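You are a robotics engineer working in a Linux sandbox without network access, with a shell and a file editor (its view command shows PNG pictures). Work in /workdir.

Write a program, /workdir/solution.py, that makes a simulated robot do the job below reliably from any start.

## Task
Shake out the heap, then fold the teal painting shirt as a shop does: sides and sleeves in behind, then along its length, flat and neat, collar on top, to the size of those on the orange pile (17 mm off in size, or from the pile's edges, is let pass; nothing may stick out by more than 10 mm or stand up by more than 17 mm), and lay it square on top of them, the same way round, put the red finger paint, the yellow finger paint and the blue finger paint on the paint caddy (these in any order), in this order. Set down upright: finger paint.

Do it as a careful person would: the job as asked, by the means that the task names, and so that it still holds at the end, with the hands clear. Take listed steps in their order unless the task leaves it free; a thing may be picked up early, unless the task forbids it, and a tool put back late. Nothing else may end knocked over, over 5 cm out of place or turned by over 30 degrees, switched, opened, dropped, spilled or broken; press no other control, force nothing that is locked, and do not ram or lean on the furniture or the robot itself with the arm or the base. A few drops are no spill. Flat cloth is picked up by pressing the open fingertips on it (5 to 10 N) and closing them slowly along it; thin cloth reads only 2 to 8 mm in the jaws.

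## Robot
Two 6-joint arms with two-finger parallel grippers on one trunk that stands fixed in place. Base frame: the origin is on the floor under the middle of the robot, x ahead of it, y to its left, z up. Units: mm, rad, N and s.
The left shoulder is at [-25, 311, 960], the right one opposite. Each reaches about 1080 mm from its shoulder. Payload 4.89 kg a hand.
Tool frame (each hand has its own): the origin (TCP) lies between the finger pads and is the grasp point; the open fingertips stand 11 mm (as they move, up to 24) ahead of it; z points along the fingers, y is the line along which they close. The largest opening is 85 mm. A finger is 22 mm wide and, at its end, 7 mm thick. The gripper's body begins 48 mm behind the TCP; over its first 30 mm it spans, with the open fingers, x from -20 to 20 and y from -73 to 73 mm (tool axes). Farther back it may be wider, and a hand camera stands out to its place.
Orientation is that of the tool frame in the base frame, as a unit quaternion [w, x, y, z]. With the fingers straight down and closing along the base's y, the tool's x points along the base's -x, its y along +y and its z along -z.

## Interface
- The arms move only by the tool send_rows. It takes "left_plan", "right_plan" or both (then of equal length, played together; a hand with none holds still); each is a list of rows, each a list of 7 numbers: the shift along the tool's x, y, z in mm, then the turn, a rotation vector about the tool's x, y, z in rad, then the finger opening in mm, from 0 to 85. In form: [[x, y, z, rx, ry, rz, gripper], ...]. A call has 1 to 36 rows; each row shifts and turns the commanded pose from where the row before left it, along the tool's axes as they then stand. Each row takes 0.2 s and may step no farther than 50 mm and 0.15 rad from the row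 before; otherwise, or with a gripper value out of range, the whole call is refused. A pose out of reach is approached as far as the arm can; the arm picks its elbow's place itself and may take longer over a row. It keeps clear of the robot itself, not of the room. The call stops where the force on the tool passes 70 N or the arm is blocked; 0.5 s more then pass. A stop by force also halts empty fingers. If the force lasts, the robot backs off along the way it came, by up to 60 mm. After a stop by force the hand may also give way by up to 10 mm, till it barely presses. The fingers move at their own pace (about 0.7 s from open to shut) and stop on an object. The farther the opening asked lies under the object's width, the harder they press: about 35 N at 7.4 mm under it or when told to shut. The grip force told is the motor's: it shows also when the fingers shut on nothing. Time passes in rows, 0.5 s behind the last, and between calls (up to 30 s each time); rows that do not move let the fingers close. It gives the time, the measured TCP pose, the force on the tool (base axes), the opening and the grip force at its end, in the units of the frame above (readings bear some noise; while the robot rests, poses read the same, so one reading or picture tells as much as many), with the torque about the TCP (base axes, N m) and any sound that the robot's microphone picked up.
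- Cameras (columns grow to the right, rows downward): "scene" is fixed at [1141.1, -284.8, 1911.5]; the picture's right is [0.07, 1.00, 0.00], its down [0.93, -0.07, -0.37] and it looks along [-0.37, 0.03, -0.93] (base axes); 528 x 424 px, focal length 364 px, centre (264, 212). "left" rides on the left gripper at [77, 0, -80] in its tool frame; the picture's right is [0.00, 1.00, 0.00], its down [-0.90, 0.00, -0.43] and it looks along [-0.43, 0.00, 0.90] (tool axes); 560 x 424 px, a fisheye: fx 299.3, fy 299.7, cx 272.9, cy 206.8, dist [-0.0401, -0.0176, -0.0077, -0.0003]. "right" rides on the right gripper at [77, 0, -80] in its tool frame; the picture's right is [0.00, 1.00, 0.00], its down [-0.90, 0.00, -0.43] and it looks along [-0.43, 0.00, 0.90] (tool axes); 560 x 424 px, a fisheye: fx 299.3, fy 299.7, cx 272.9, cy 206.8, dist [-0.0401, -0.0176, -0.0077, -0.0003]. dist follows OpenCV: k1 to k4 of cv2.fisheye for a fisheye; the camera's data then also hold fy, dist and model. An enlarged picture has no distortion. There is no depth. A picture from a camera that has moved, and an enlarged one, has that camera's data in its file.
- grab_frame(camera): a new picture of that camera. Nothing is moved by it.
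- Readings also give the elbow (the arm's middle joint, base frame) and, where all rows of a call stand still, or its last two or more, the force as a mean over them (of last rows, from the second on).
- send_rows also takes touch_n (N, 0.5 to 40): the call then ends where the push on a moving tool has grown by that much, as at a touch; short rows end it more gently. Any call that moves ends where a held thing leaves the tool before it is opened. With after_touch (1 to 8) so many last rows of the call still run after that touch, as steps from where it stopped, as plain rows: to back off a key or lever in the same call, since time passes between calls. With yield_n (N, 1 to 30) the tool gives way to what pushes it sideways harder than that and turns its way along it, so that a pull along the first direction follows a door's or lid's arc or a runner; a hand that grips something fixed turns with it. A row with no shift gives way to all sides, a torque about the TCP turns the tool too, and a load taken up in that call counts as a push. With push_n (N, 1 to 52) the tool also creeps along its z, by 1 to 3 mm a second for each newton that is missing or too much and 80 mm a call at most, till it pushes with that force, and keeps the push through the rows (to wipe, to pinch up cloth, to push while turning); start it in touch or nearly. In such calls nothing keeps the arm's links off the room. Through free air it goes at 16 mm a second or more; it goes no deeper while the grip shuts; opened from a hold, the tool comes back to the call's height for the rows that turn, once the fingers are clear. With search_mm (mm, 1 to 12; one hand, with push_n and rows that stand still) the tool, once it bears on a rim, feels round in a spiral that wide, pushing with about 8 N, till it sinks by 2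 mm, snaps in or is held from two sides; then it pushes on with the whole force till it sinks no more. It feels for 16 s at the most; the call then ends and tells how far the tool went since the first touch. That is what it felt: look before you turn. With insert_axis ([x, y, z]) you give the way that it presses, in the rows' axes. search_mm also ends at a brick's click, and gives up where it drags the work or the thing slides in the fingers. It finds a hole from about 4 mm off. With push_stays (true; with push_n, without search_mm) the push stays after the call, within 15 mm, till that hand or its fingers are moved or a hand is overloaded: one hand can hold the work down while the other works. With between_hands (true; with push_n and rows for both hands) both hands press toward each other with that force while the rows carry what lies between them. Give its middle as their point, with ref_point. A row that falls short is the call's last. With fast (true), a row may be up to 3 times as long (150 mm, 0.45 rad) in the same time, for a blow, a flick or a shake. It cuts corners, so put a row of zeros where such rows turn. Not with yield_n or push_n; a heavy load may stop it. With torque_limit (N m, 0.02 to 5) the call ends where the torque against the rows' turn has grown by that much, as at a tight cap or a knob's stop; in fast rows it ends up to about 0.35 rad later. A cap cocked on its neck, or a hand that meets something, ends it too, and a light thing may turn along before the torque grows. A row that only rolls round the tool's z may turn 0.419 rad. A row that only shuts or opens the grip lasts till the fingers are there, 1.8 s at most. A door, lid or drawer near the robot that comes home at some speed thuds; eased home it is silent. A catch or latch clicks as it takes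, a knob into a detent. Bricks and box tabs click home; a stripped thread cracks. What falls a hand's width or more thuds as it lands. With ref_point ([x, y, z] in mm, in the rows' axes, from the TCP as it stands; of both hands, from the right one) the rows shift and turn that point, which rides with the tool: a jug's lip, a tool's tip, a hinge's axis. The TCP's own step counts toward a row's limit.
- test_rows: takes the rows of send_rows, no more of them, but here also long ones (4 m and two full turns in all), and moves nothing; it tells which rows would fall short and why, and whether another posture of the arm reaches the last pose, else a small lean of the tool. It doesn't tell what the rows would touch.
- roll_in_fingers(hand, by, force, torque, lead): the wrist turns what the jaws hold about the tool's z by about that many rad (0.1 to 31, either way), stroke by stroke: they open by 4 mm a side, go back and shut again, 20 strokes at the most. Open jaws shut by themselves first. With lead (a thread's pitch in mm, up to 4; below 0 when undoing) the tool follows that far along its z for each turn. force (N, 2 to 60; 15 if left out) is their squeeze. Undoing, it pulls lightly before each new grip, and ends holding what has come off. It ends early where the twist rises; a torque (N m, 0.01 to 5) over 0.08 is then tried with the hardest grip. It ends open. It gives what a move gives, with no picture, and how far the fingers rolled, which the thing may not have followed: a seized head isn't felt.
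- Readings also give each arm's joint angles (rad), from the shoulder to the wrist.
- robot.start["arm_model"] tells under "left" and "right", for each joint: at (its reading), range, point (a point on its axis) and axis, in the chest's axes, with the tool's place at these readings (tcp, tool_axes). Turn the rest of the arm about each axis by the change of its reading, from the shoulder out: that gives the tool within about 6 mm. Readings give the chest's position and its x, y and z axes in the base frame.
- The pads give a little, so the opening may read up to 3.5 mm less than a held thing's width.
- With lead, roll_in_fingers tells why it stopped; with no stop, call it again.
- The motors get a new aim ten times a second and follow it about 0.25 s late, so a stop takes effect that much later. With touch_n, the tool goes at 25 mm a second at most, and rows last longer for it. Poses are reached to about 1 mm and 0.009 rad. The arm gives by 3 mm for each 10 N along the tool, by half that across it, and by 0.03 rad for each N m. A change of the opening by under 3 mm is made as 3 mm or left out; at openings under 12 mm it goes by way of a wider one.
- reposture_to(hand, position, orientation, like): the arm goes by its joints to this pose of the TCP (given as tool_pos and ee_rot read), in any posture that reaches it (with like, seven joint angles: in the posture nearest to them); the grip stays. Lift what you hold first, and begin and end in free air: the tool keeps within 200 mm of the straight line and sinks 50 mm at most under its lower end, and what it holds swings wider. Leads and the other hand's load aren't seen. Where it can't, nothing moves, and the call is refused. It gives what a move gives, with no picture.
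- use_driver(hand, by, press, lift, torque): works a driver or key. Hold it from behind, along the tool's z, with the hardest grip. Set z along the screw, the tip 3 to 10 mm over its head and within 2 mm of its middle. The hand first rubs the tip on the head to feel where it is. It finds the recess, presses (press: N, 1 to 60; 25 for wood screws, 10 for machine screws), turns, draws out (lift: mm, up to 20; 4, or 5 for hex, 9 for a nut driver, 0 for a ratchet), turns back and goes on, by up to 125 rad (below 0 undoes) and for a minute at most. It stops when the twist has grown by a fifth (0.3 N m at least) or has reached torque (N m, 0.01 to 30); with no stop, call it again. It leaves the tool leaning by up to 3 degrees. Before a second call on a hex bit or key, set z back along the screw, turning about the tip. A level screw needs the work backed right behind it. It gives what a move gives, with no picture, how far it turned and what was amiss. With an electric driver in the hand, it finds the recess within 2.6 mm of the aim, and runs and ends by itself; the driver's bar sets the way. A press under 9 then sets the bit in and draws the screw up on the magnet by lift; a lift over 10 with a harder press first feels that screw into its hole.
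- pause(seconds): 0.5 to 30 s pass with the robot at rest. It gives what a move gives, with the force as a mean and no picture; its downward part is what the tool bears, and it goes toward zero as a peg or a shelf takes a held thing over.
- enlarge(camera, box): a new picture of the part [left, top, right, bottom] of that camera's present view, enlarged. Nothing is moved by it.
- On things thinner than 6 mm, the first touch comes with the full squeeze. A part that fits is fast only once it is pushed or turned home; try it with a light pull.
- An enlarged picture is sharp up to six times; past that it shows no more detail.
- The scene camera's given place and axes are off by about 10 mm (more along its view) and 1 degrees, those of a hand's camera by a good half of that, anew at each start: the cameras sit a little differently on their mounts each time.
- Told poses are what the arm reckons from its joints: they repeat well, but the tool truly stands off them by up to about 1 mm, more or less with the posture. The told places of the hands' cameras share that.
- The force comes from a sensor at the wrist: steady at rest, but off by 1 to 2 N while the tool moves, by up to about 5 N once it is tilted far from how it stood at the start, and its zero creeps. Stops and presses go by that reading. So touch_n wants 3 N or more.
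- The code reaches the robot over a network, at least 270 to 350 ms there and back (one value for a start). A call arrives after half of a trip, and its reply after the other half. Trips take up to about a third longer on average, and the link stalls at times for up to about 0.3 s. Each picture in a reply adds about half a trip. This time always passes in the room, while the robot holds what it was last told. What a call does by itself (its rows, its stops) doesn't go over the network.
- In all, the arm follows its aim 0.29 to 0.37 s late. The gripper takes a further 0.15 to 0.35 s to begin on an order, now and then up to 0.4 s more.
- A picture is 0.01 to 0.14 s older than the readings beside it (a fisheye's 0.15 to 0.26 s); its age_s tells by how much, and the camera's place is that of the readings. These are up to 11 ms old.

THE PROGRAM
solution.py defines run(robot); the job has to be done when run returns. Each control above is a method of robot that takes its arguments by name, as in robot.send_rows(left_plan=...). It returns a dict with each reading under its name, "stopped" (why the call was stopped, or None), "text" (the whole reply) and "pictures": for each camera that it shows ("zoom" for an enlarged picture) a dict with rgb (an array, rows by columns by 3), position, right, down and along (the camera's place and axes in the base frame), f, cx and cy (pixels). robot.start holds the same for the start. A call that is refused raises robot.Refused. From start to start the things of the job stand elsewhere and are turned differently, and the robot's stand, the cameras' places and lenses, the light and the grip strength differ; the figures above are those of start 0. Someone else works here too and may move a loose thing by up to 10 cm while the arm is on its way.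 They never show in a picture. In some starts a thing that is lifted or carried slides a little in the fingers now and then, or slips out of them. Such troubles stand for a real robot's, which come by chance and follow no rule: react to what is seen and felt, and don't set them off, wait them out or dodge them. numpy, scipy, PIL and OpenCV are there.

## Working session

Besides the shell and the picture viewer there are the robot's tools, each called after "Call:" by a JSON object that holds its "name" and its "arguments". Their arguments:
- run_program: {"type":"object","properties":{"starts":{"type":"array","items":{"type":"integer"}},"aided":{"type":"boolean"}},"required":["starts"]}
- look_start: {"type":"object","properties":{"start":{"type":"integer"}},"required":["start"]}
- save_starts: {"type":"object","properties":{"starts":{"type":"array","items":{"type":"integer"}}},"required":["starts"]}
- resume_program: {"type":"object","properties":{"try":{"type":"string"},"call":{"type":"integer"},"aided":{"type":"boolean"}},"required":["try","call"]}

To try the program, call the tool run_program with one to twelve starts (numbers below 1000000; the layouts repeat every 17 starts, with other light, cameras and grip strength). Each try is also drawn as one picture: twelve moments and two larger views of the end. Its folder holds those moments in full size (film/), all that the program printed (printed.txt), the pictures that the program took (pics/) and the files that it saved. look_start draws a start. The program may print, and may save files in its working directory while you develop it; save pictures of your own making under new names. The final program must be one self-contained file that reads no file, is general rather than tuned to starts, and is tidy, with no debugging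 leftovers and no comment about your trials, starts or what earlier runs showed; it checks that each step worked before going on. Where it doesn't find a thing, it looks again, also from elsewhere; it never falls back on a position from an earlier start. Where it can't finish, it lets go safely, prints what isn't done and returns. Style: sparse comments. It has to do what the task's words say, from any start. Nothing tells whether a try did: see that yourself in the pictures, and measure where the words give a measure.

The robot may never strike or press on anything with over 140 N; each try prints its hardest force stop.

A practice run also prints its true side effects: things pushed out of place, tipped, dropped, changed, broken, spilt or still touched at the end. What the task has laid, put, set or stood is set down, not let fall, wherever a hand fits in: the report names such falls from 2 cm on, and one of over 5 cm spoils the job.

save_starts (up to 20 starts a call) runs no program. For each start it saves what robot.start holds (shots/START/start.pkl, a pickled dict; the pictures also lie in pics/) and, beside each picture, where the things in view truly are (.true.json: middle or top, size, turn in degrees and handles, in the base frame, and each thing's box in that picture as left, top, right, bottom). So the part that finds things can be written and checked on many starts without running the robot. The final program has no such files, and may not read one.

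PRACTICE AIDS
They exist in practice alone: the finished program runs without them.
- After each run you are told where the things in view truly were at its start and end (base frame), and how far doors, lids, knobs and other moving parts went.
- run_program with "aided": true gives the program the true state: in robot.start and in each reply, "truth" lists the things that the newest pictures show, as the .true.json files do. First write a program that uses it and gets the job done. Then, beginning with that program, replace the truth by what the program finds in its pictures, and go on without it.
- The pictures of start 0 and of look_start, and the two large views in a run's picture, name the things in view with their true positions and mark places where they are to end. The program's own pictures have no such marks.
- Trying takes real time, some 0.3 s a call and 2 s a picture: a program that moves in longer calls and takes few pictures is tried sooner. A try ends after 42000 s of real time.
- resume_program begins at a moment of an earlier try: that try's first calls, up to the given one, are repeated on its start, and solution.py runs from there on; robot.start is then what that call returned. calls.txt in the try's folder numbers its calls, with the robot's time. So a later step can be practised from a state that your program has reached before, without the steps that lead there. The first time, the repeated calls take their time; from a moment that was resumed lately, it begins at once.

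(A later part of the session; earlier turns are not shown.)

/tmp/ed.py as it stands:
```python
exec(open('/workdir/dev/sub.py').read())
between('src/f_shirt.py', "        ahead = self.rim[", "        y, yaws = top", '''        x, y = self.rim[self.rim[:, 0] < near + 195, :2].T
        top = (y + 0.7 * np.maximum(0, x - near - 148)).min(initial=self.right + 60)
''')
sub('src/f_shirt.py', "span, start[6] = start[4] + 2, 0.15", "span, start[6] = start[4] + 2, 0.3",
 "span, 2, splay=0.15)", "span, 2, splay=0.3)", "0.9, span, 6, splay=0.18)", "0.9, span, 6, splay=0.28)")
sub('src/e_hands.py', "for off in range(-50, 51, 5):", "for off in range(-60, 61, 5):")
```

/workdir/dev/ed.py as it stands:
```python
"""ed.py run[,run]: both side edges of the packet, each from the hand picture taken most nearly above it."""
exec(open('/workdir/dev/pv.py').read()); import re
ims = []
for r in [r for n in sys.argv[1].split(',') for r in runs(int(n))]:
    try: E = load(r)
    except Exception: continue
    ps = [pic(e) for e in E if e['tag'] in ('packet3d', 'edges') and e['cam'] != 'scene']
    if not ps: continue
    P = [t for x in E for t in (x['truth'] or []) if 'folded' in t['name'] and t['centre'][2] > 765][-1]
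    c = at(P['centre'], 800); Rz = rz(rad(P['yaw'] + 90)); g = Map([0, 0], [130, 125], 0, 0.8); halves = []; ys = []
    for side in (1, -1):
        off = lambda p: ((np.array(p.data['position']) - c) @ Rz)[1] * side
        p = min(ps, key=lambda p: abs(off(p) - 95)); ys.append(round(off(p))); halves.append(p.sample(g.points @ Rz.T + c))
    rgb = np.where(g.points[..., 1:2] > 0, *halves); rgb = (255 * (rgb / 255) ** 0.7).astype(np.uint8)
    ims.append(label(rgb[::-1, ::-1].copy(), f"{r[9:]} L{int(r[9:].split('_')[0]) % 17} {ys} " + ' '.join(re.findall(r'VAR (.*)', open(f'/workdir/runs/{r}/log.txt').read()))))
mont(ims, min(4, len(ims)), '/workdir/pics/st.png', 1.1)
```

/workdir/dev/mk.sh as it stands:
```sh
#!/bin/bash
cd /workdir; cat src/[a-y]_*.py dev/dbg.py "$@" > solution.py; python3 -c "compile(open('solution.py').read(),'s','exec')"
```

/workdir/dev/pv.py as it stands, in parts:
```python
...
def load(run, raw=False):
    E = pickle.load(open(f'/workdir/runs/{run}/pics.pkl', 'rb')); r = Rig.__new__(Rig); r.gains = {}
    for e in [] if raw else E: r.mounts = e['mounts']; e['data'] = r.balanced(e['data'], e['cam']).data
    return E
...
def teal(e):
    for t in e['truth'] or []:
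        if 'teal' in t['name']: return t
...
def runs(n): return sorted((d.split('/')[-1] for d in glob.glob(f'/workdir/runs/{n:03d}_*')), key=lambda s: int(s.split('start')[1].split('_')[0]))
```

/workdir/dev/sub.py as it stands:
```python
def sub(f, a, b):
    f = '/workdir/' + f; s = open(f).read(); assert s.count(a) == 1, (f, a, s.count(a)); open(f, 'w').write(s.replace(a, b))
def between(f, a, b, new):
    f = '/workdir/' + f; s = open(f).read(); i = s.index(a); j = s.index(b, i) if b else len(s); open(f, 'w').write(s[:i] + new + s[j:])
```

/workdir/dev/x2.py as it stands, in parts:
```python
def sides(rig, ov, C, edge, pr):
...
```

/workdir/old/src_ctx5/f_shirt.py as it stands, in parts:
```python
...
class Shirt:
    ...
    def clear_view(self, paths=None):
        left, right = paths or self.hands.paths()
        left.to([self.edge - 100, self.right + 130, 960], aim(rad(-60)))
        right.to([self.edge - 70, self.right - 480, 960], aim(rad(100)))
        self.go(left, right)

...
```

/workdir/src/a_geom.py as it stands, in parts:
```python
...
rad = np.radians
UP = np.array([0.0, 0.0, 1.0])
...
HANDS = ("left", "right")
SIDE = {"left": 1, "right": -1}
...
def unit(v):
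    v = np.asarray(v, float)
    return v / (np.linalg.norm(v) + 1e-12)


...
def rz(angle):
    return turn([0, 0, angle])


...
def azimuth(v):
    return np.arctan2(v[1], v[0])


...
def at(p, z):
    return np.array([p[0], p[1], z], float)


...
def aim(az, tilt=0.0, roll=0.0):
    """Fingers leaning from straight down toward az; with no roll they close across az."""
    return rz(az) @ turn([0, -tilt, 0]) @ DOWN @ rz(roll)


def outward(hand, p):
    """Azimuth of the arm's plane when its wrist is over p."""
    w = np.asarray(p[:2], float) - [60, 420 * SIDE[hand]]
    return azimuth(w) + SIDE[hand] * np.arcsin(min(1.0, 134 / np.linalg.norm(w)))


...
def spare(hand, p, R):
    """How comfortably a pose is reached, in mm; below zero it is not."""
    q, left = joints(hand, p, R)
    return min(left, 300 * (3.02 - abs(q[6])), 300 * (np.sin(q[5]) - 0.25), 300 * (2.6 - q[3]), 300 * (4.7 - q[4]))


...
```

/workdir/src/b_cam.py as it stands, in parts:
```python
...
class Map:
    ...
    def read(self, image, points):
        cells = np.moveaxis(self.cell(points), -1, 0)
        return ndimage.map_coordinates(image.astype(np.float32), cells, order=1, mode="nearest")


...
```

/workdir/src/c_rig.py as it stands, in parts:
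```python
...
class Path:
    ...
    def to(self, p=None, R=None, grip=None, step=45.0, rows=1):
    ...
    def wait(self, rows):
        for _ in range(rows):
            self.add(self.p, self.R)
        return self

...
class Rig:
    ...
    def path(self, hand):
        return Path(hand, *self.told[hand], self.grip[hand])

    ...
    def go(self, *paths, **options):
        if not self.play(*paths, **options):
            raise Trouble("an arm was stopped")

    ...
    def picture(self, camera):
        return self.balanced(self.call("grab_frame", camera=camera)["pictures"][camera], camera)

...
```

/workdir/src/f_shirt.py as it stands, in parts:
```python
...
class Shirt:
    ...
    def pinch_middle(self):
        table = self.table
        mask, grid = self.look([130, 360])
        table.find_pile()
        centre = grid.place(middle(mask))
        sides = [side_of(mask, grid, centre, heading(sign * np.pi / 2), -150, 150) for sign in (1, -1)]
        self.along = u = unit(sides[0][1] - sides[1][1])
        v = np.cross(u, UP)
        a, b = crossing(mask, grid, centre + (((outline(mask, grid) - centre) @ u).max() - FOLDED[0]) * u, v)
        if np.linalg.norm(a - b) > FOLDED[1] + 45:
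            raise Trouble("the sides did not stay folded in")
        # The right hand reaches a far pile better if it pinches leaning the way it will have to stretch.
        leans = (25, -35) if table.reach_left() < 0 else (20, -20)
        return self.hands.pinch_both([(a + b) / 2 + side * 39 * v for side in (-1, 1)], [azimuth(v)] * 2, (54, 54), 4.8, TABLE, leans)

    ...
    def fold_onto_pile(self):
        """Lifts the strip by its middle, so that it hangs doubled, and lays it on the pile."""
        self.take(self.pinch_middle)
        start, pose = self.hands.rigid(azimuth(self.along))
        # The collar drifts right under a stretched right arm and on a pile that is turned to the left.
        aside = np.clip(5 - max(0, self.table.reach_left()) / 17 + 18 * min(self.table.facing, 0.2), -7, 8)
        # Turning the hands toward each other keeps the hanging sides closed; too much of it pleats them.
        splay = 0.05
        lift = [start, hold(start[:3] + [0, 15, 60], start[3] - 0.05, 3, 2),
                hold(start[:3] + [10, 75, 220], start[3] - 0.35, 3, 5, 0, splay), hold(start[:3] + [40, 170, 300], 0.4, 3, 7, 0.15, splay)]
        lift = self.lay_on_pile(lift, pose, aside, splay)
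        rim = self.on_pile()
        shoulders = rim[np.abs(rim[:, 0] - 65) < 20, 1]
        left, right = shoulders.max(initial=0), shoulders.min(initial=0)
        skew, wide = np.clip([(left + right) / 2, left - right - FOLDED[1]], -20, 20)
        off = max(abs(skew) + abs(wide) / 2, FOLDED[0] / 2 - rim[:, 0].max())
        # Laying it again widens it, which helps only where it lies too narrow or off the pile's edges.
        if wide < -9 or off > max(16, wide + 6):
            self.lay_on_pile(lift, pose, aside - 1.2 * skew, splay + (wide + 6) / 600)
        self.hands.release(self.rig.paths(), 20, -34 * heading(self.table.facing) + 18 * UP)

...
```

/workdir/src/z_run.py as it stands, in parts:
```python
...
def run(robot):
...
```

View /workdir/pics/st.png

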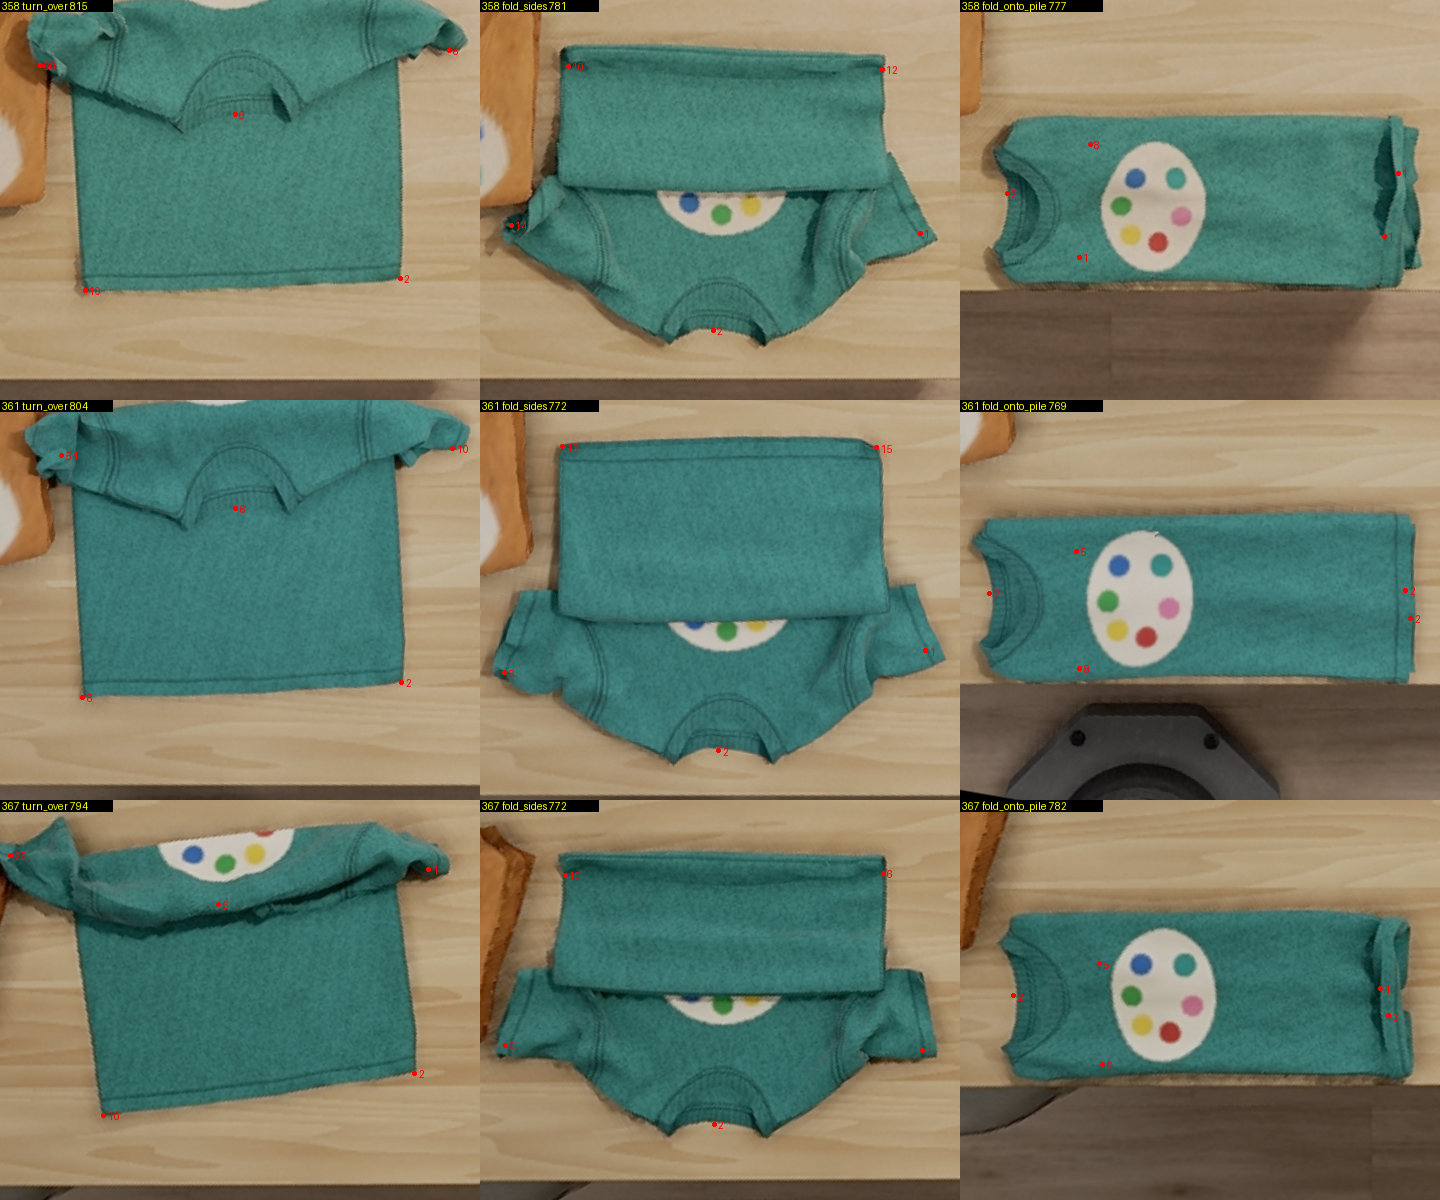

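```bash
cd /workdir && cat > dev/sq.py <<'P'
"""sq.py run[,run]: sideways drift of hem corners, cuffs and neck between the strip and the first lay."""
exec(open('/workdir/dev/pv.py').read()); import re
def pts(T): return np.array(T['own_corners'] + [T['neck']])
rows = []
for r in [r for n in sys.argv[1].split(',') for r in runs(int(n))]:
    try: E = load(r, True)
    except Exception: continue
    a = [e for e in E if e['tag'] == 'fold_onto_pile' and e['zoom'] and teal(e)]; h = [e for e in E if e['tag'] == 'fold_onto_pile' and not e['zoom'] and teal(e)]; b = [e for e in E if e['tag'] in ('laid', 'end') and e['zoom'] and teal(e)]
    if not (a and b and h): continue
    A, H, B = pts(teal(a[0])), pts(teal(h[0])), pts(teal(b[0])); t = h[0]['told']; tip = {k: t[k][0] + 20 * t[k][1][:, 2] for k in t}
    V = unit(at(tip['left'] - tip['right'], 0)); u = unit(at(A[4] - (A[0] + A[1]) / 2, 0)); v = np.cross(UP, u)
    P = [t for x in E for t in (x['truth'] or []) if 'folded' in t['name'] and t['centre'][2] > 765][-1]
    a_, h_, b_ = (A - A[4]) @ v, (H - H[4]) @ V, (B - B[4]) @ V; L = open(f'/workdir/runs/{r}/log.txt').read(); sp = re.findall(r"spots .*'az', (-?\d+), 'tilt', (\d+)\) .*'az', (-?\d+), 'tilt', (\d+)", L)[-1]
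    s = int(r.split('start')[1].split('_')[0]); rows.append((s % 17, r[:3], s, f"hem {(b_-a_)[0]:.0f} {(b_-a_)[1]:.0f} mean hang {(h_-a_)[:2].mean():.0f} laid {(b_-a_)[:2].mean():.0f} tips {(b_-a_)[2]:.0f} {(b_-a_)[3]:.0f} neck {(H[4]-(tip['left']+tip['right'])/2)@V:.0f} {(B[4]-P['centre'])@V:.0f} u {np.degrees(azimuth(u))-90:.0f} " + ' '.join(sp + tuple(re.findall(r'VAR (.*)', L)))))
for row in sorted(rows): print('L%d' % row[0], *row[1:])
P
python3 dev/sq.py 34,35,36,41,42,52
```

```text
L0 034 272 hem 17 11 mean hang 15 laid 14 tips -25 -3 neck 1 4 u -0 0 30 0 25
L0 036 323 hem 17 -1 mean hang 12 laid 8 tips -8 -3 neck -15 -9 u 1 -1 25 -1 30
L0 041 374 hem -5 -10 mean hang 5 laid -7 tips -26 -8 neck 0 11 u -1 -2 25 -2 30
L0 052 357 hem 20 2 mean hang 13 laid 11 tips -13 7 neck -6 -0 u 2 0 25 0 30
L1 034 273 hem 7 -3 mean hang 4 laid 2 tips -50 -9 neck 9 9 u 0 0 25 0 30
L1 035 290 hem 27 14 mean hang 22 laid 21 tips -23 34 neck -10 -11 u -2 0 25 0 30
L1 035 307 hem 67 3 mean hang 31 laid 35 tips -35 12 neck -2 4 u 1 0 25 0 30
L1 036 324 hem 21 -4 mean hang 6 laid 8 tips -35 8 neck 5 3 u 0 1 25 1 30
L1 041 375 hem 30 16 mean hang 27 laid 23 tips -16 10 neck -19 -14 u -0 -1 25 -1 30
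L1 052 358 hem 18 28 mean hang 27 laid 23 tips -15 -2 neck -18 -3 u -2 -1 25 -1 30
L2 034 274 hem -3 20 mean hang 12 laid 9 tips -27 1 neck -0 -7 u 1 1 25 1 30
L2 035 291 hem 19 10 mean hang 8 laid 14 tips -28 2 neck 6 -2 u -1 0 25 0 30
L2 036 325 hem 39 26 mean hang 40 laid 32 tips -32 -4 neck -13 4 u -1 -1 25 -1 30
L3 034 275 hem 25 16 mean hang 21 laid 20 tips -18 18 neck 0 -2 u 1 -9 45 1 20
L3 035 292 hem 13 -5 mean hang 5 laid 4 tips -26 9 neck 8 8 u -2 -10 40 0 20
L3 041 377 hem 13 -25 mean hang -6 laid -6 tips -50 26 neck 16 7 u -0 -19 45 1 20
L3 052 530 hem 9 -55 mean hang -26 laid -23 tips -23 12 neck 13 6 u 1 -14 45 1 20
L4 034 276 hem 5 26 mean hang 21 laid 16 tips -41 -1 neck -12 -2 u -1 0 25 0 30
L4 035 293 hem 14 14 mean hang 14 laid 14 tips -37 20 neck -1 -2 u -0 1 25 1 30
L4 036 327 hem 23 30 mean hang 26 laid 26 tips -25 17 neck -15 -10 u 1 1 25 1 30
L4 041 378 hem 24 12 mean hang 20 laid 18 tips -49 43 neck -23 -14 u 2 1 25 1 30
L4 052 361 hem 24 2 mean hang 16 laid 13 tips -16 10 neck -14 -8 u -2 1 25 1 30
L5 034 277 hem 15 8 mean hang 4 laid 12 tips -31 23 neck -3 -17 u -1 -25 40 0 20
L5 036 328 hem -21 -15 mean hang -18 laid -18 tips -67 -6 neck 7 0 u -1 -21 45 -1 20
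L5 052 532 hem -23 -6 mean hang -21 laid -14 tips -42 54 neck 34 20 u 1 -24 50 1 20
L6 034 278 hem 32 2 mean hang 16 laid 17 tips -18 -4 neck -4 -2 u -1 -1 35 -1 20
L6 035 295 hem 23 -3 mean hang 18 laid 10 tips -26 -6 neck -7 -2 u -1 -1 35 -1 20
L6 052 363 hem -5 17 mean hang 2 laid 6 tips -26 -7 neck 13 6 u 0 0 40 0 20
L7 034 279 hem 29 5 mean hang 15 laid 17 tips -20 22 neck 2 -2 u -1 1 30 1 25
L7 035 296 hem 36 12 mean hang 17 laid 24 tips -20 9 neck -7 -16 u -2 -1 25 -1 30
L7 035 313 hem 4 13 mean hang 6 laid 9 tips -27 1 neck 1 0 u -1 0 25 0 30
L7 036 330 hem 41 22 mean hang 28 laid 31 tips -34 26 neck -5 -4 u -1 0 25 0 30
L7 041 381 hem 20 23 mean hang 22 laid 22 tips -22 16 neck -4 -5 u -1 -2 25 -2 30
L7 052 364 hem 34 22 mean hang 27 laid 28 tips -14 8 neck -21 -19 u -3 0 25 0 30
L9 034 281 hem 5 -55 mean hang -25 laid -25 tips -27 7 neck 10 7 u 1 -3 25 -3 30
L9 041 383 hem -3 -3 mean hang -3 laid -3 tips -28 1 neck 1 -3 u -0 -1 25 -1 30
L10 036 333 hem 27 -17 mean hang 7 laid 5 tips -26 -6 neck -2 6 u -2 1 25 1 30
L10 041 384 hem 42 -50 mean hang -4 laid -4 tips -22 9 neck 1 0 u -0 0 25 0 30
L10 052 367 hem 33 -14 mean hang 10 laid 10 tips -13 0 neck -5 -1 u -1 0 25 0 30
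L11 041 385 hem 0 -37 mean hang -20 laid -18 tips -27 -9 neck 16 15 u -3 -3 25 -3 30
L11 052 368 hem 31 2 mean hang 23 laid 17 tips -38 -10 neck 4 15 u 3 -1 30 -1 25
L12 034 284 hem 21 -14 mean hang -0 laid 4 tips -19 -1 neck 1 -2 u 0 -1 30 -1 25
L12 052 522 hem 20 -17 mean hang 3 laid 1 tips -34 -13 neck 10 8 u 0 -1 30 -1 25
L13 034 285 hem 25 18 mean hang 22 laid 21 tips -28 -10 neck -7 -6 u 1 1 30 1 25
L13 035 302 hem 17 17 mean hang 17 laid 17 tips -20 14 neck -14 -7 u 0 0 25 0 30
L13 035 319 hem 51 -47 mean hang -0 laid 2 tips -35 4 neck 17 9 u 1 0 30 0 25
L13 036 336 hem 26 27 mean hang 26 laid 27 tips -35 1 neck -6 2 u -3 -1 25 -1 30
L13 036 353 hem 37 16 mean hang 25 laid 26 tips -26 14 neck 2 2 u -2 -2 25 -2 30
L13 041 387 hem 10 -1 mean hang 9 laid 5 tips -39 13 neck -4 1 u -1 0 25 0 30
L13 052 523 hem 44 -18 mean hang 12 laid 13 tips -26 -2 neck -9 -4 u -2 0 25 0 30
L15 036 338 hem 26 23 mean hang 22 laid 24 tips -15 16 neck -10 -12 u -1 0 25 0 30
L15 041 389 hem 22 -22 mean hang 5 laid -0 tips -23 5 neck -10 -7 u -2 1 25 1 30
L16 034 288 hem 20 44 mean hang 24 laid 32 tips -23 15 neck -11 -11 u -1 1 30 1 25
L16 035 305 hem 18 22 mean hang 23 laid 20 tips -23 22 neck -8 -5 u -2 0 25 0 30
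L16 035 322 hem 24 35 mean hang 26 laid 29 tips -15 22 neck -10 -15 u -1 1 30 1 25
L16 036 339 hem -13 14 mean hang 5 laid 1 tips -45 23 neck 13 20 u -0 0 30 0 25
L16 036 356 hem 23 20 mean hang 33 laid 22 tips -28 27 neck -13 4 u -1 0 25 0 30
L16 041 390 hem 8 17 mean hang 12 laid 12 tips -30 -0 neck 9 9 u -1 0 30 0 25
L16 052 526 hem 30 -73 mean hang -20 laid -22 tips -55 20 neck 19 22 u -1 -1 30 -1 25
```

```bash
cd /workdir && cp -r src old/src_053 && python3 - <<'P'
exec(open('/workdir/dev/sub.py').read())
sub('src/f_shirt.py', "        self.along = u = unit(sides[0][1] - sides[1][1])\n", "        # The halves tend to part sideways, the more the further left the strip lies; a slanted fold makes up for it.\n        self.along = u = rz(-0.04 - table.right / 5000) @ unit(sides[0][1] - sides[1][1])\n")
between('src/f_shirt.py', "        # The collar drifts right under", "        # Turning the hands toward each other", "")
sub('src/f_shirt.py', "        splay = 0.05\n", "        splay, aside = 0.05, -2.0\n")
P
cat > dev/e21.py <<'P'
PAINT = ()
_stereo = stereo
def stereo(s, tag, c, h='left', d=230):
    _stereo(s, tag, c, h, d); TAG[0] = 'edges'; t = s.table; rig = s.rig
    for side in (1, -1):
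        eye = t.pile + rz(t.facing) @ [-10, 95 * side, 215]; best = None
        for hand in HANDS:
            for tilt in (15, 25, 35, 45, 55):
                R = aim(outward(hand, eye), rad(tilt), np.pi * (tilt > 20)); p = eye - R @ [77, 0, -80]
                R2 = aim(outward(hand, eye), rad(tilt), SIDE[hand] * 2.6 * (tilt > 20)); p2 = eye - R2 @ [77, 0, -80]
                if best is None and spare(hand, p2, R2) > 5: best = hand, p2, R2
        if best:
            if best[0] == 'right': t.clear_view()
            s.go(rig.path(best[0]).to(best[1], best[2], 85).wait(2)); rig.picture(best[0])
            if best[0] == 'right': t.clear_view()
P
dev/mk.sh dev/e15.py dev/e16.py dev/e20.py dev/e21.py; time bash dev/d.sh | cut -c1-250
```

```text
0 t 188   tilts [25, 30]   ahead 104 pitch 0.5  far 144   ahead 104 pitch 0.5 
1 t 191   tilts [25, 30]   ahead 60 pitch 1.1  far -24   ahead 52 pitch 1.1 
2 t 190   tilts [25, 30]   ahead 96 pitch 1.1  far 29   ahead 88 pitch 1.1 
3 t 188     
   SPARE gap fold_sides -12 3 / 21 [705, -344, 808] [925, -381, 809]  tilts [40, 20]   ahead 96 pitch 1.1    
   SPARE table fold_onto_pile left 76 16 / 18  far 109   ahead 100 pitch 1.1    
   SPARE table fold_onto_pile left 75 16 / 18    
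   SPARE table fold_onto_pile left 75 0 / 34 
4 t 191   tilts [25, 30]   ahead 88 pitch 1.1  far 22   ahead 80 pitch 1.1 
5 t 189   tilts [45, 20]   ahead 104 pitch 0.5  far 238   ahead 104 pitch 0.3 
6 t 198   tilts [40, 20]   ahead 104 pitch 0.5    
   SPARE table fold_onto_pile left 70 17 / 19  far 155    
   SPARE table fold_onto_pile left 74 0 / 27   ahead 104 pitch 0.5    
   SPARE table fold_onto_pile left 69 17 / 19    
   SPARE table fold_onto_pile left 69 0 / 32 
7 t 189   tilts [25, 30]   ahead 52 pitch 1.1  far 10   ahead 48 pitch 1.1 
8 t 190   tilts [25, 30]   ahead 104 pitch 0.5  far 96   ahead 104 pitch 0.5 
9 t 189   tilts [25, 30]   ahead 104 pitch 0.7  far 80   ahead 104 pitch 0.9 
10 t 187   tilts [25, 30]   ahead 104 pitch 0.7  far 23   ahead 104 pitch 0.9 
11 t 188   tilts [30, 25]   ahead 104 pitch 0.5  far 158   ahead 104 pitch 0.5 
12 t 190   tilts [30, 25]   ahead 104 pitch 0.3  far 167   ahead 104 pitch 0.3 
13 t 191   tilts [25, 30]   ahead 64 pitch 1.1  far -12   ahead 56 pitch 1.1 
14 t 189   tilts [25, 30]   ahead 104 pitch 0.5  far 62   ahead 104 pitch 0.5 
15 t 187   tilts [25, 30]   ahead 104 pitch 1.1  far 14   ahead 96 pitch 1.1 
16 t 188   tilts [30, 25]   ahead 48 pitch 1.1  far -75   ahead 28 pitch 1.1 
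real	0m36.206s
user	0m35.991s
sys	0m0.545s
```

Call:
{"name": "run_program", "arguments": {"starts": [545,546,548,550,551,554,555,557,558,559,560,543], "aided": true}}

```text
start 545: the program ran to its end; ended at 220 s after 83 calls; force stops 0; side effects: none; picture: runs/054_start545/film.png
truly, at the start (base frame, mm): teal painting shirt middle [866.0, 495.0, 772.0], its own corners (two of the hem, then the upper outer ends) [[781.0, 479.0, 742.0], [858.0, 499.0, 741.0], [914.0, 396.0, 741.0], [809.0, 568.0, 741.0]], the middle of its top edge [956.0, 467.0, 742.0], 20% lying open; finger paint middle [833.0, -443.0, 772.0], turned -97.0 degrees; paint caddy middle [1002.0, -512.0, 761.0], turned -17.0 degrees; finger paint middle [825.0, -535.0, 772.0], turned -80.0 degrees; finger paint middle [757.0, -474.0, 772.0], turned -97.0 degrees
truly, at the end (base frame, mm): teal painting shirt middle [919.0, 196.0, 798.0], its own corners (two of the hem, then the upper outer ends) [[998.0, 229.0, 808.0], [1007.0, 177.0, 788.0], [977.0, 244.0, 801.0], [981.0, 159.0, 808.0]], the middle of its top edge [1010.0, 193.0, 787.0], 25% lying open; finger paint middle [833.0, -443.0, 772.0], turned -97.0 degrees; paint caddy middle [1002.0, -512.0, 761.0], turned -17.0 degrees; finger paint middle [825.0, -535.0, 772.0], turned -80.0 degrees; finger paint middle [757.0, -474.0, 772.0], turned -97.0 degrees; folded painting shirt middle [926.0, 199.0, 771.0], turned -89.0 degrees; folded painting shirt middle [937.0, 191.0, 750.0], turned -92.0 degrees; paint board middle [868.0, -489.0, 743.0], turned -97.0 degrees
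The folded shirt measures 220 x 195 mm and lies within 11 mm of the pile's edges.

start 546: the program ran to its end; ended at 220 s after 83 calls; force stops 0; side effects: none; picture: runs/054_start546/film.png
truly, at the start (base frame, mm): teal painting shirt middle [747.0, 443.0, 772.0], its own corners (two of the hem, then the upper outer ends) [[660.0, 436.0, 742.0], [739.0, 448.0, 741.0], [785.0, 340.0, 741.0], [697.0, 522.0, 741.0]], the middle of its top edge [833.0, 407.0, 742.0], 21% lying open; finger paint middle [770.0, -502.0, 772.0], turned -99.0 degrees; paint caddy middle [947.0, -587.0, 761.0], turned -26.0 degrees; finger paint middle [768.0, -584.0, 772.0], turned 72.0 degrees; finger paint middle [692.0, -531.0, 772.0], turned -99.0 degrees; paint board middle [803.0, -550.0, 743.0], turned -99.0 degrees; folded painting shirt middle [907.0, 173.0, 771.0], turned -84.0 degrees; folded painting shirt middle [921.0, 169.0, 750.0], turned -87.0 degrees
truly, at the end (base frame, mm): teal painting shirt middle [898.0, 169.0, 797.0], its own corners (two of the hem, then the upper outer ends) [[973.0, 213.0, 809.0], [988.0, 171.0, 791.0], [948.0, 194.0, 793.0], [948.0, 136.0, 804.0]], the middle of its top edge [995.0, 176.0, 785.0], 26% lying open; finger paint middle [770.0, -502.0, 772.0], turned -99.0 degrees; paint caddy middle [947.0, -587.0, 761.0], turned -26.0 degrees; finger paint middle [768.0, -584.0, 772.0], turned 72.0 degrees; finger paint middle [692.0, -531.0, 772.0], turned -99.0 degrees; folded painting shirt middle [908.0, 173.0, 771.0], turned -84.0 degrees; folded painting shirt middle [921.0, 169.0, 750.0], turned -87.0 degrees; paint board middle [803.0, -550.0, 743.0], turned -99.0 degrees
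The folded shirt measures 223 x 201 mm and lies within 16 mm of the pile's edges.

start 548: the program ran to its end; ended at 210 s after 79 calls; force stops 0; side effects: none; picture: runs/054_start548/film.png
truly, at the start (base frame, mm): teal painting shirt middle [735.0, 435.0, 772.0], its own corners (two of the hem, then the upper outer ends) [[650.0, 420.0, 742.0], [727.0, 438.0, 741.0], [783.0, 335.0, 741.0], [678.0, 509.0, 741.0]], the middle of its top edge [824.0, 406.0, 742.0], 21% lying open; finger paint middle [741.0, -501.0, 772.0], turned -84.0 degrees; paint caddy middle [944.0, -533.0, 760.0], turned 70.0 degrees; finger paint middle [744.0, -585.0, 772.0], turned -84.0 degrees; finger paint middle [673.0, -548.0, 772.0], turned -84.0 degrees; paint board middle [785.0, -539.0, 743.0], turned -84.0 degrees
truly, at the end (base frame, mm): teal painting shirt middle [919.0, 179.0, 797.0], its own corners (two of the hem, then the upper outer ends) [[989.0, 219.0, 810.0], [996.0, 151.0, 809.0], [982.0, 220.0, 801.0], [968.0, 140.0, 806.0]], the middle of its top edge [1013.0, 183.0, 784.0], 25% lying open; finger paint middle [741.0, -501.0, 772.0], turned -84.0 degrees; paint caddy middle [944.0, -533.0, 760.0], turned 70.0 degrees; finger paint middle [744.0, -585.0, 772.0], turned -84.0 degrees; finger paint middle [673.0, -548.0, 772.0], turned -84.0 degrees; folded painting shirt middle [924.0, 181.0, 771.0], turned -81.0 degrees; folded painting shirt middle [938.0, 180.0, 750.0], turned -84.0 degrees; paint board middle [785.0, -539.0, 743.0], turned -84.0 degrees
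The folded shirt measures 219 x 191 mm and lies within 11 mm of the pile's edges.

start 550: the program ran to its end; ended at 241 s after 86 calls; force stops 0; side effects: none; picture: runs/054_start550/film.png
truly, at the start (base frame, mm): teal painting shirt middle [748.0, 143.0, 772.0], its own corners (two of the hem, then the upper outer ends) [[663.0, 130.0, 742.0], [740.0, 147.0, 741.0], [793.0, 42.0, 741.0], [694.0, 218.0, 741.0]], the middle of its top edge [837.0, 112.0, 742.0], 20% lying open; finger paint middle [736.0, -816.0, 772.0], turned -80.0 degrees; paint caddy middle [917.0, -851.0, 761.0], turned 50.0 degrees; finger paint middle [746.0, -899.0, 772.0], turned -80.0 degrees; finger paint middle [643.0, -857.0, 772.0], turned -31.0 degrees
truly, at the end (base frame, mm): teal painting shirt middle [891.0, -117.0, 797.0], its own corners (two of the hem, then the upper outer ends) [[963.0, -56.0, 804.0], [972.0, -139.0, 790.0], [939.0, -64.0, 799.0], [930.0, -150.0, 800.0]], the middle of its top edge [999.0, -92.0, 783.0], 27% lying open; finger paint middle [736.0, -816.0, 772.0], turned -80.0 degrees; paint caddy middle [917.0, -851.0, 761.0], turned 50.0 degrees; finger paint middle [746.0, -899.0, 772.0], turned -80.0 degrees; finger paint middle [643.0, -857.0, 772.0], turned -31.0 degrees; paint board middle [783.0, -850.0, 743.0], turned -80.0 degrees; folded painting shirt middle [897.0, -111.0, 771.0], turned -79.0 degrees
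The folded shirt measures 229 x 190 mm and lies within 11 mm of the pile's edges.

start 551: the program ran to its end; ended at 218 s after 84 calls; force stops 0; side effects: none; picture: runs/054_start551/film.png
truly, at the start (base frame, mm): teal painting shirt middle [791.0, 491.0, 772.0], its own corners (two of the hem, then the upper outer ends) [[707.0, 469.0, 742.0], [783.0, 494.0, 741.0], [847.0, 396.0, 741.0], [728.0, 560.0, 741.0]], the middle of its top edge [883.0, 470.0, 742.0], 20% lying open; finger paint middle [820.0, -420.0, 772.0], turned 118.0 degrees; paint caddy middle [992.0, -460.0, 761.0], turned -66.0 degrees; finger paint middle [828.0, -525.0, 772.0], turned 102.0 degrees; finger paint middle [718.0, -490.0, 772.0], turned 100.0 degrees; paint board middle [861.0, -464.0, 743.0], turned -75.0 degrees
truly, at the end (base frame, mm): teal painting shirt middle [892.0, 199.0, 798.0], its own corners (two of the hem, then the upper outer ends) [[963.0, 255.0, 808.0], [977.0, 210.0, 791.0], [946.0, 258.0, 804.0], [941.0, 160.0, 803.0]], the middle of its top edge [985.0, 222.0, 789.0], 25% lying open; finger paint middle [820.0, -420.0, 772.0], turned 118.0 degrees; paint caddy middle [992.0, -460.0, 761.0], turned -66.0 degrees; finger paint middle [828.0, -525.0, 772.0], turned 102.0 degrees; finger paint middle [718.0, -490.0, 772.0], turned 100.0 degrees; folded painting shirt middle [901.0, 204.0, 771.0], turned -76.0 degrees; folded painting shirt middle [915.0, 205.0, 750.0], turned -79.0 degrees; paint board middle [861.0, -464.0, 743.0], turned -75.0 degrees
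The folded shirt measures 218 x 190 mm and lies within 14 mm of the pile's edges.

start 554: the program ran to its end; ended at 212 s after 83 calls; force stops 0; side effects: none; picture: runs/054_start554/film.png
truly, at the start (base frame, mm): teal painting shirt middle [850.0, 389.0, 772.0], its own corners (two of the hem, then the upper outer ends) [[765.0, 371.0, 742.0], [841.0, 392.0, 741.0], [901.0, 291.0, 741.0], [790.0, 461.0, 741.0]], the middle of its top edge [940.0, 363.0, 742.0], 21% lying open; finger paint middle [819.0, -537.0, 772.0], turned -110.0 degrees; paint caddy middle [911.0, -600.0, 761.0], turned -121.0 degrees; finger paint middle [786.0, -614.0, 772.0], turned -110.0 degrees; finger paint middle [699.0, -552.0, 772.0], turned 154.0 degrees; folded painting shirt middle [899.0, 123.0, 771.0], turned -99.0 degrees; folded painting shirt middle [907.0, 108.0, 750.0], turned -102.0 degrees
truly, at the end (base frame, mm): teal painting shirt middle [890.0, 128.0, 799.0], its own corners (two of the hem, then the upper outer ends) [[976.0, 150.0, 813.0], [963.0, 106.0, 818.0], [958.0, 159.0, 799.0], [925.0, 80.0, 815.0]], the middle of its top edge [984.0, 107.0, 797.0], 25% lying open; finger paint middle [819.0, -537.0, 772.0], turned -110.0 degrees; paint caddy middle [911.0, -600.0, 761.0], turned -121.0 degrees; finger paint middle [786.0, -614.0, 772.0], turned -110.0 degrees; finger paint middle [699.0, -552.0, 772.0], turned 154.0 degrees; folded painting shirt middle [896.0, 125.0, 771.0], turned -100.0 degrees; folded painting shirt middle [904.0, 110.0, 750.0], turned -103.0 degrees; paint board middle [843.0, -590.0, 743.0], turned -110.0 degrees
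The folded shirt measures 220 x 183 mm and lies within 8 mm of the pile's edges.

start 555: the program ran to its end; ended at 235 s after 90 calls; force stops 0; side effects: none; picture: runs/054_start555/film.png
truly, at the start (base frame, mm): teal painting shirt middle [817.0, 239.0, 772.0], its own corners (two of the hem, then the upper outer ends) [[734.0, 215.0, 742.0], [808.0, 242.0, 741.0], [875.0, 145.0, 741.0], [752.0, 306.0, 741.0]], the middle of its top edge [909.0, 220.0, 742.0], 20% lying open; finger paint middle [752.0, -688.0, 772.0], turned -82.0 degrees; paint caddy middle [954.0, -719.0, 761.0], turned -12.0 degrees; finger paint middle [780.0, -766.0, 772.0], turned 47.0 degrees; finger paint middle [606.0, -757.0, 760.0], turned -91.0 degrees; folded painting shirt middle [837.0, -50.0, 771.0], turned -105.0 degrees; folded painting shirt middle [844.0, -62.0, 750.0], turned -107.0 degrees
truly, at the end (base frame, mm): teal painting shirt middle [825.0, -45.0, 796.0], its own corners (two of the hem, then the upper outer ends) [[912.0, -26.0, 807.0], [905.0, -84.0, 791.0], [891.0, -21.0, 796.0], [861.0, -106.0, 802.0]], the middle of its top edge [929.0, -68.0, 783.0], 27% lying open; finger paint middle [752.0, -688.0, 772.0], turned -82.0 degrees; paint caddy middle [954.0, -719.0, 761.0], turned -12.0 degrees; finger paint middle [780.0, -766.0, 772.0], turned 47.0 degrees; finger paint middle [606.0, -757.0, 760.0], turned -91.0 degrees; folded painting shirt middle [830.0, -48.0, 771.0], turned -106.0 degrees; folded painting shirt middle [839.0, -59.0, 750.0], turned -108.0 degrees; paint board middle [798.0, -724.0, 743.0], turned -82.0 degrees
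The folded shirt measures 231 x 188 mm and lies within 1 mm of the pile's edges.

start 557: the program ran to its end; ended at 221 s after 84 calls; force stops 0; side effects: none; picture: runs/054_start557/film.png
truly, at the start (base frame, mm): teal painting shirt middle [854.0, 490.0, 772.0], its own corners (two of the hem, then the upper outer ends) [[768.0, 479.0, 742.0], [846.0, 494.0, 741.0], [897.0, 388.0, 741.0], [801.0, 566.0, 741.0]], the middle of its top edge [942.0, 457.0, 742.0], 20% lying open; finger paint middle [808.0, -417.0, 772.0], turned -67.0 degrees; paint caddy middle [1007.0, -501.0, 759.0], turned 119.0 degrees; finger paint middle [836.0, -497.0, 772.0], turned -67.0 degrees; finger paint middle [758.0, -482.0, 772.0], turned -67.0 degrees
truly, at the end (base frame, mm): teal painting shirt middle [882.0, 237.0, 796.0], its own corners (two of the hem, then the upper outer ends) [[942.0, 263.0, 797.0], [971.0, 232.0, 795.0], [934.0, 276.0, 799.0], [943.0, 210.0, 812.0]], the middle of its top edge [976.0, 253.0, 785.0], 26% lying open; finger paint middle [808.0, -417.0, 772.0], turned -67.0 degrees; paint caddy middle [1007.0, -501.0, 759.0], turned 119.0 degrees; finger paint middle [836.0, -497.0, 772.0], turned -67.0 degrees; finger paint middle [758.0, -482.0, 772.0], turned -67.0 degrees; folded painting shirt middle [884.0, 233.0, 771.0], turned -85.0 degrees; folded painting shirt middle [897.0, 229.0, 750.0], turned -87.0 degrees; paint board middle [861.0, -441.0, 743.0], turned -67.0 degrees
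The folded shirt measures 223 x 197 mm and lies within 9 mm of the pile's edges.

start 558: the program ran to its end; ended at 224 s after 84 calls; force stops 0; side effects: none; picture: runs/054_start558/film.png
truly, at the start (base frame, mm): teal painting shirt middle [787.0, 341.0, 772.0], its own corners (two of the hem, then the upper outer ends) [[703.0, 322.0, 742.0], [779.0, 344.0, 741.0], [839.0, 243.0, 741.0], [728.0, 412.0, 741.0]], the middle of its top edge [878.0, 316.0, 742.0], 21% lying open; finger paint middle [757.0, -604.0, 772.0], turned 29.0 degrees; paint caddy middle [925.0, -622.0, 761.0], turned -106.0 degrees; finger paint middle [756.0, -699.0, 772.0], turned -81.0 degrees; finger paint middle [683.0, -666.0, 772.0], turned -81.0 degrees
truly, at the end (base frame, mm): teal painting shirt middle [875.0, 72.0, 796.0], its own corners (two of the hem, then the upper outer ends) [[954.0, 90.0, 804.0], [953.0, -7.0, 798.0], [911.0, 111.0, 800.0], [915.0, 15.0, 803.0]], the middle of its top edge [979.0, 37.0, 789.0], 26% lying open; finger paint middle [757.0, -604.0, 772.0], turned 29.0 degrees; paint caddy middle [925.0, -622.0, 761.0], turned -106.0 degrees; finger paint middle [756.0, -699.0, 772.0], turned -81.0 degrees; finger paint middle [683.0, -666.0, 772.0], turned -81.0 degrees; folded painting shirt middle [886.0, 71.0, 771.0], turned -104.0 degrees; folded painting shirt middle [893.0, 60.0, 750.0], turned -107.0 degrees; paint board middle [794.0, -650.0, 743.0], turned -81.0 degrees
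The folded shirt measures 228 x 182 mm and lies within 4 mm of the pile's edges.

start 559: the program ran to its end; ended at 216 s after 82 calls; force stops 0; side effects: none; picture: runs/054_start559/film.png
truly, at the start (base frame, mm): teal painting shirt middle [824.0, 398.0, 772.0], its own corners (two of the hem, then the upper outer ends) [[738.0, 386.0, 742.0], [816.0, 403.0, 741.0], [869.0, 298.0, 741.0], [769.0, 474.0, 741.0]], the middle of its top edge [913.0, 368.0, 742.0], 21% lying open; finger paint middle [788.0, -582.0, 772.0], turned -61.0 degrees; paint caddy middle [913.0, -561.0, 761.0], turned -61.0 degrees; finger paint middle [819.0, -640.0, 772.0], turned -115.0 degrees; finger paint middle [744.0, -651.0, 772.0], turned -61.0 degrees
truly, at the end (base frame, mm): teal painting shirt middle [921.0, 114.0, 798.0], its own corners (two of the hem, then the upper outer ends) [[985.0, 188.0, 803.0], [985.0, 84.0, 792.0], [985.0, 131.0, 796.0], [969.0, 73.0, 816.0]], the middle of its top edge [1031.0, 117.0, 783.0], 27% lying open; finger paint middle [788.0, -582.0, 772.0], turned -61.0 degrees; paint caddy middle [913.0, -561.0, 761.0], turned -61.0 degrees; finger paint middle [819.0, -640.0, 772.0], turned -115.0 degrees; finger paint middle [744.0, -651.0, 772.0], turned -61.0 degrees; folded painting shirt middle [926.0, 113.0, 771.0], turned -92.0 degrees; folded painting shirt middle [936.0, 103.0, 750.0], turned -94.0 degrees; paint board middle [843.0, -599.0, 743.0], turned -61.0 degrees
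The folded shirt measures 225 x 198 mm and lies within 6 mm of the pile's edges.

start 560: the program ran to its end; ended at 220 s after 81 calls; force stops 0; side effects: none; picture: runs/054_start560/film.png
truly, at the start (base frame, mm): teal painting shirt middle [788.0, 496.0, 772.0], its own corners (two of the hem, then the upper outer ends) [[703.0, 483.0, 742.0], [780.0, 500.0, 741.0], [833.0, 395.0, 741.0], [733.0, 571.0, 741.0]], the middle of its top edge [877.0, 465.0, 742.0], 20% lying open; finger paint middle [869.0, -434.0, 772.0], turned -81.0 degrees; paint caddy middle [958.0, -512.0, 761.0], turned -107.0 degrees; finger paint middle [826.0, -516.0, 772.0], turned -107.0 degrees; finger paint middle [751.0, -435.0, 772.0], turned -127.0 degrees
truly, at the end (base frame, mm): teal painting shirt middle [939.0, 219.0, 798.0], its own corners (two of the hem, then the upper outer ends) [[1014.0, 232.0, 802.0], [994.0, 146.0, 801.0], [1009.0, 240.0, 799.0], [983.0, 156.0, 810.0]], the middle of its top edge [1044.0, 200.0, 783.0], 27% lying open; finger paint middle [869.0, -434.0, 772.0], turned -81.0 degrees; paint caddy middle [958.0, -512.0, 761.0], turned -107.0 degrees; finger paint middle [826.0, -516.0, 772.0], turned -107.0 degrees; finger paint middle [751.0, -435.0, 772.0], turned -127.0 degrees; folded painting shirt middle [946.0, 218.0, 771.0], turned -106.0 degrees; folded painting shirt middle [953.0, 207.0, 750.0], turned -108.0 degrees; paint board middle [881.0, -489.0, 743.0], turned -107.0 degrees
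The folded shirt measures 229 x 192 mm and lies within 3 mm of the pile's edges.

start 543: the program ran to its end; ended at 235 s after 84 calls; force stops 0; side effects: none; picture: runs/054_start543/film.png
truly, at the start (base frame, mm): teal painting shirt middle [788.0, 496.0, 772.0], its own corners (two of the hem, then the upper outer ends) [[703.0, 483.0, 742.0], [780.0, 500.0, 741.0], [833.0, 395.0, 741.0], [733.0, 571.0, 741.0]], the middle of its top edge [877.0, 465.0, 742.0], 20% lying open; finger paint middle [869.0, -434.0, 772.0], turned -81.0 degrees; paint caddy middle [958.0, -512.0, 761.0], turned -107.0 degrees; finger paint middle [826.0, -516.0, 772.0], turned -107.0 degrees; finger paint middle [751.0, -435.0, 772.0], turned -127.0 degrees
truly, at the end (base frame, mm): teal painting shirt middle [939.0, 213.0, 796.0], its own corners (two of the hem, then the upper outer ends) [[1009.0, 228.0, 801.0], [999.0, 164.0, 788.0], [1020.0, 230.0, 804.0], [963.0, 160.0, 805.0]], the middle of its top edge [1043.0, 184.0, 783.0], 26% lying open; finger paint middle [869.0, -434.0, 772.0], turned -81.0 degrees; paint caddy middle [958.0, -512.0, 761.0], turned -107.0 degrees; finger paint middle [826.0, -516.0, 772.0], turned -107.0 degrees; finger paint middle [751.0, -435.0, 772.0], turned -127.0 degrees; folded painting shirt middle [945.0, 218.0, 771.0], turned -106.0 degrees; folded painting shirt middle [952.0, 207.0, 750.0], turned -108.0 degrees; paint board middle [881.0, -489.0, 743.0], turned -107.0 degrees
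The folded shirt measures 229 x 188 mm and lies within 8 mm of the pile's edges.
```

```bash
cd /workdir && python3 dev/sq.py 54; for d in runs/054_*; do s=${d##*start}; echo -n "$s L$((s%17)) "; grep -h "LAY\|LAID\|ahead" $d/log.txt | tr '\n' ';' | cut -c1-200; done; python3 dev/ed.py 54
```

```text
L1 054 545 hem 20 0 mean hang 11 laid 10 tips -24 9 neck -9 -6 u -1 -3 25 -3 30
L2 054 546 hem 12 20 mean hang 15 laid 16 tips -38 14 neck 3 -3 u -1 -3 25 -3 30
L4 054 548 hem 23 -9 mean hang 9 laid 7 tips -23 18 neck -14 -14 u -1 -4 25 -4 30
L6 054 550 hem 11 -10 mean hang 5 laid 0 tips -13 1 neck 2 -1 u 2 0 35 0 20
L7 054 551 hem 20 5 mean hang 15 laid 13 tips -28 -10 neck -8 -2 u -3 -3 25 -3 30
L10 054 554 hem 29 9 mean hang 17 laid 19 tips -13 13 neck -6 -1 u -2 -3 25 -3 30
L11 054 555 hem 8 12 mean hang 17 laid 10 tips -16 -7 neck 5 8 u 1 0 30 0 25
L13 054 557 hem -2 -5 mean hang -7 laid -3 tips -41 3 neck 15 12 u -2 -4 25 -4 30
L14 054 558 hem 24 -28 mean hang -3 laid -2 tips -26 -6 neck -5 -9 u 1 -1 25 -1 30
L15 054 559 hem 42 -9 mean hang 17 laid 16 tips -36 6 neck 9 8 u 0 -1 25 -1 30
L16 054 543 hem 20 -17 mean hang 8 laid 1 tips -28 -16 neck -10 -6 u -3 -5 25 -5 30
L16 054 560 hem 15 -60 mean hang -25 laid -22 tips -26 -4 neck 11 11 u -1 -5 25 -5 30
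543 L16   LAY -2 0.05;  ahead 44 pitch 1.1;  LAID 85 -101 far 115 top 819.0;  LAID 86 -102 far 115 top 819.0;
545 L1   LAY -2 0.05;  ahead 68 pitch 1.1;  LAID 93 -104 far 104 top 822.0;  LAID 92 -103 far 104 top 822.0;
546 L2   LAY -2 0.05;  ahead 92 pitch 1.1;  LAID 91 -109 far 104 top 822.0;  LAID 91 -110 far 106 top 822.0;
548 L4   LAY -2 0.05;  ahead 64 pitch 1.1;  LAID 86 -106 far 102 top 822.0;  LAID 87 -104 far 103 top 821.0;
550 L6   LAY -2 0.05;  ahead 104 pitch 0.5;  LAID 84 -104 far 112 top 819.0;  LAID 85 -105 far 113 top 819.0;
551 L7   LAY -2 0.05;  ahead 64 pitch 1.1;  LAID 90 -101 far 100 top 821.0;  LAID 89 -101 far 101 top 820.0;
554 L10   LAY -2 0.05;  ahead 104 pitch 0.7;  LAID 94 -89 far 105 top 828.0;  LAID 94 -90 far 107 top 827.0;
555 L11   LAY -2 0.05;  ahead 104 pitch 0.5;  LAID 95 -85 far 114 top 822.0;  LAY -8 0.044;  ahead 104 pitch 0.5;  LAID 94 -93 far 116 top 820.0;
557 L13   LAY -2 0.05;  ahead 80 pitch 1.1;  LAID 103 -92 far 111 top 819.0;  LAID 103 -94 far 113 top 820.0;
558 L14   LAY -2 0.05;  ahead 104 pitch 0.5;  LAID 90 -90 far 110 top 820.0;  LAID 90 -91 far 111 top 818.0;
559 L15   LAY -2 0.05;  ahead 104 pitch 0.9;  LAID 101 -97 far 110 top 822.0;  LAID 100 -98 far 110 top 822.0;
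560 L16   LAY -2 0.05;  ahead 44 pitch 1.1;  LAID 97 -93 far 113 top 819.0;  LAID 97 -94 far 114 top 819.0;
```

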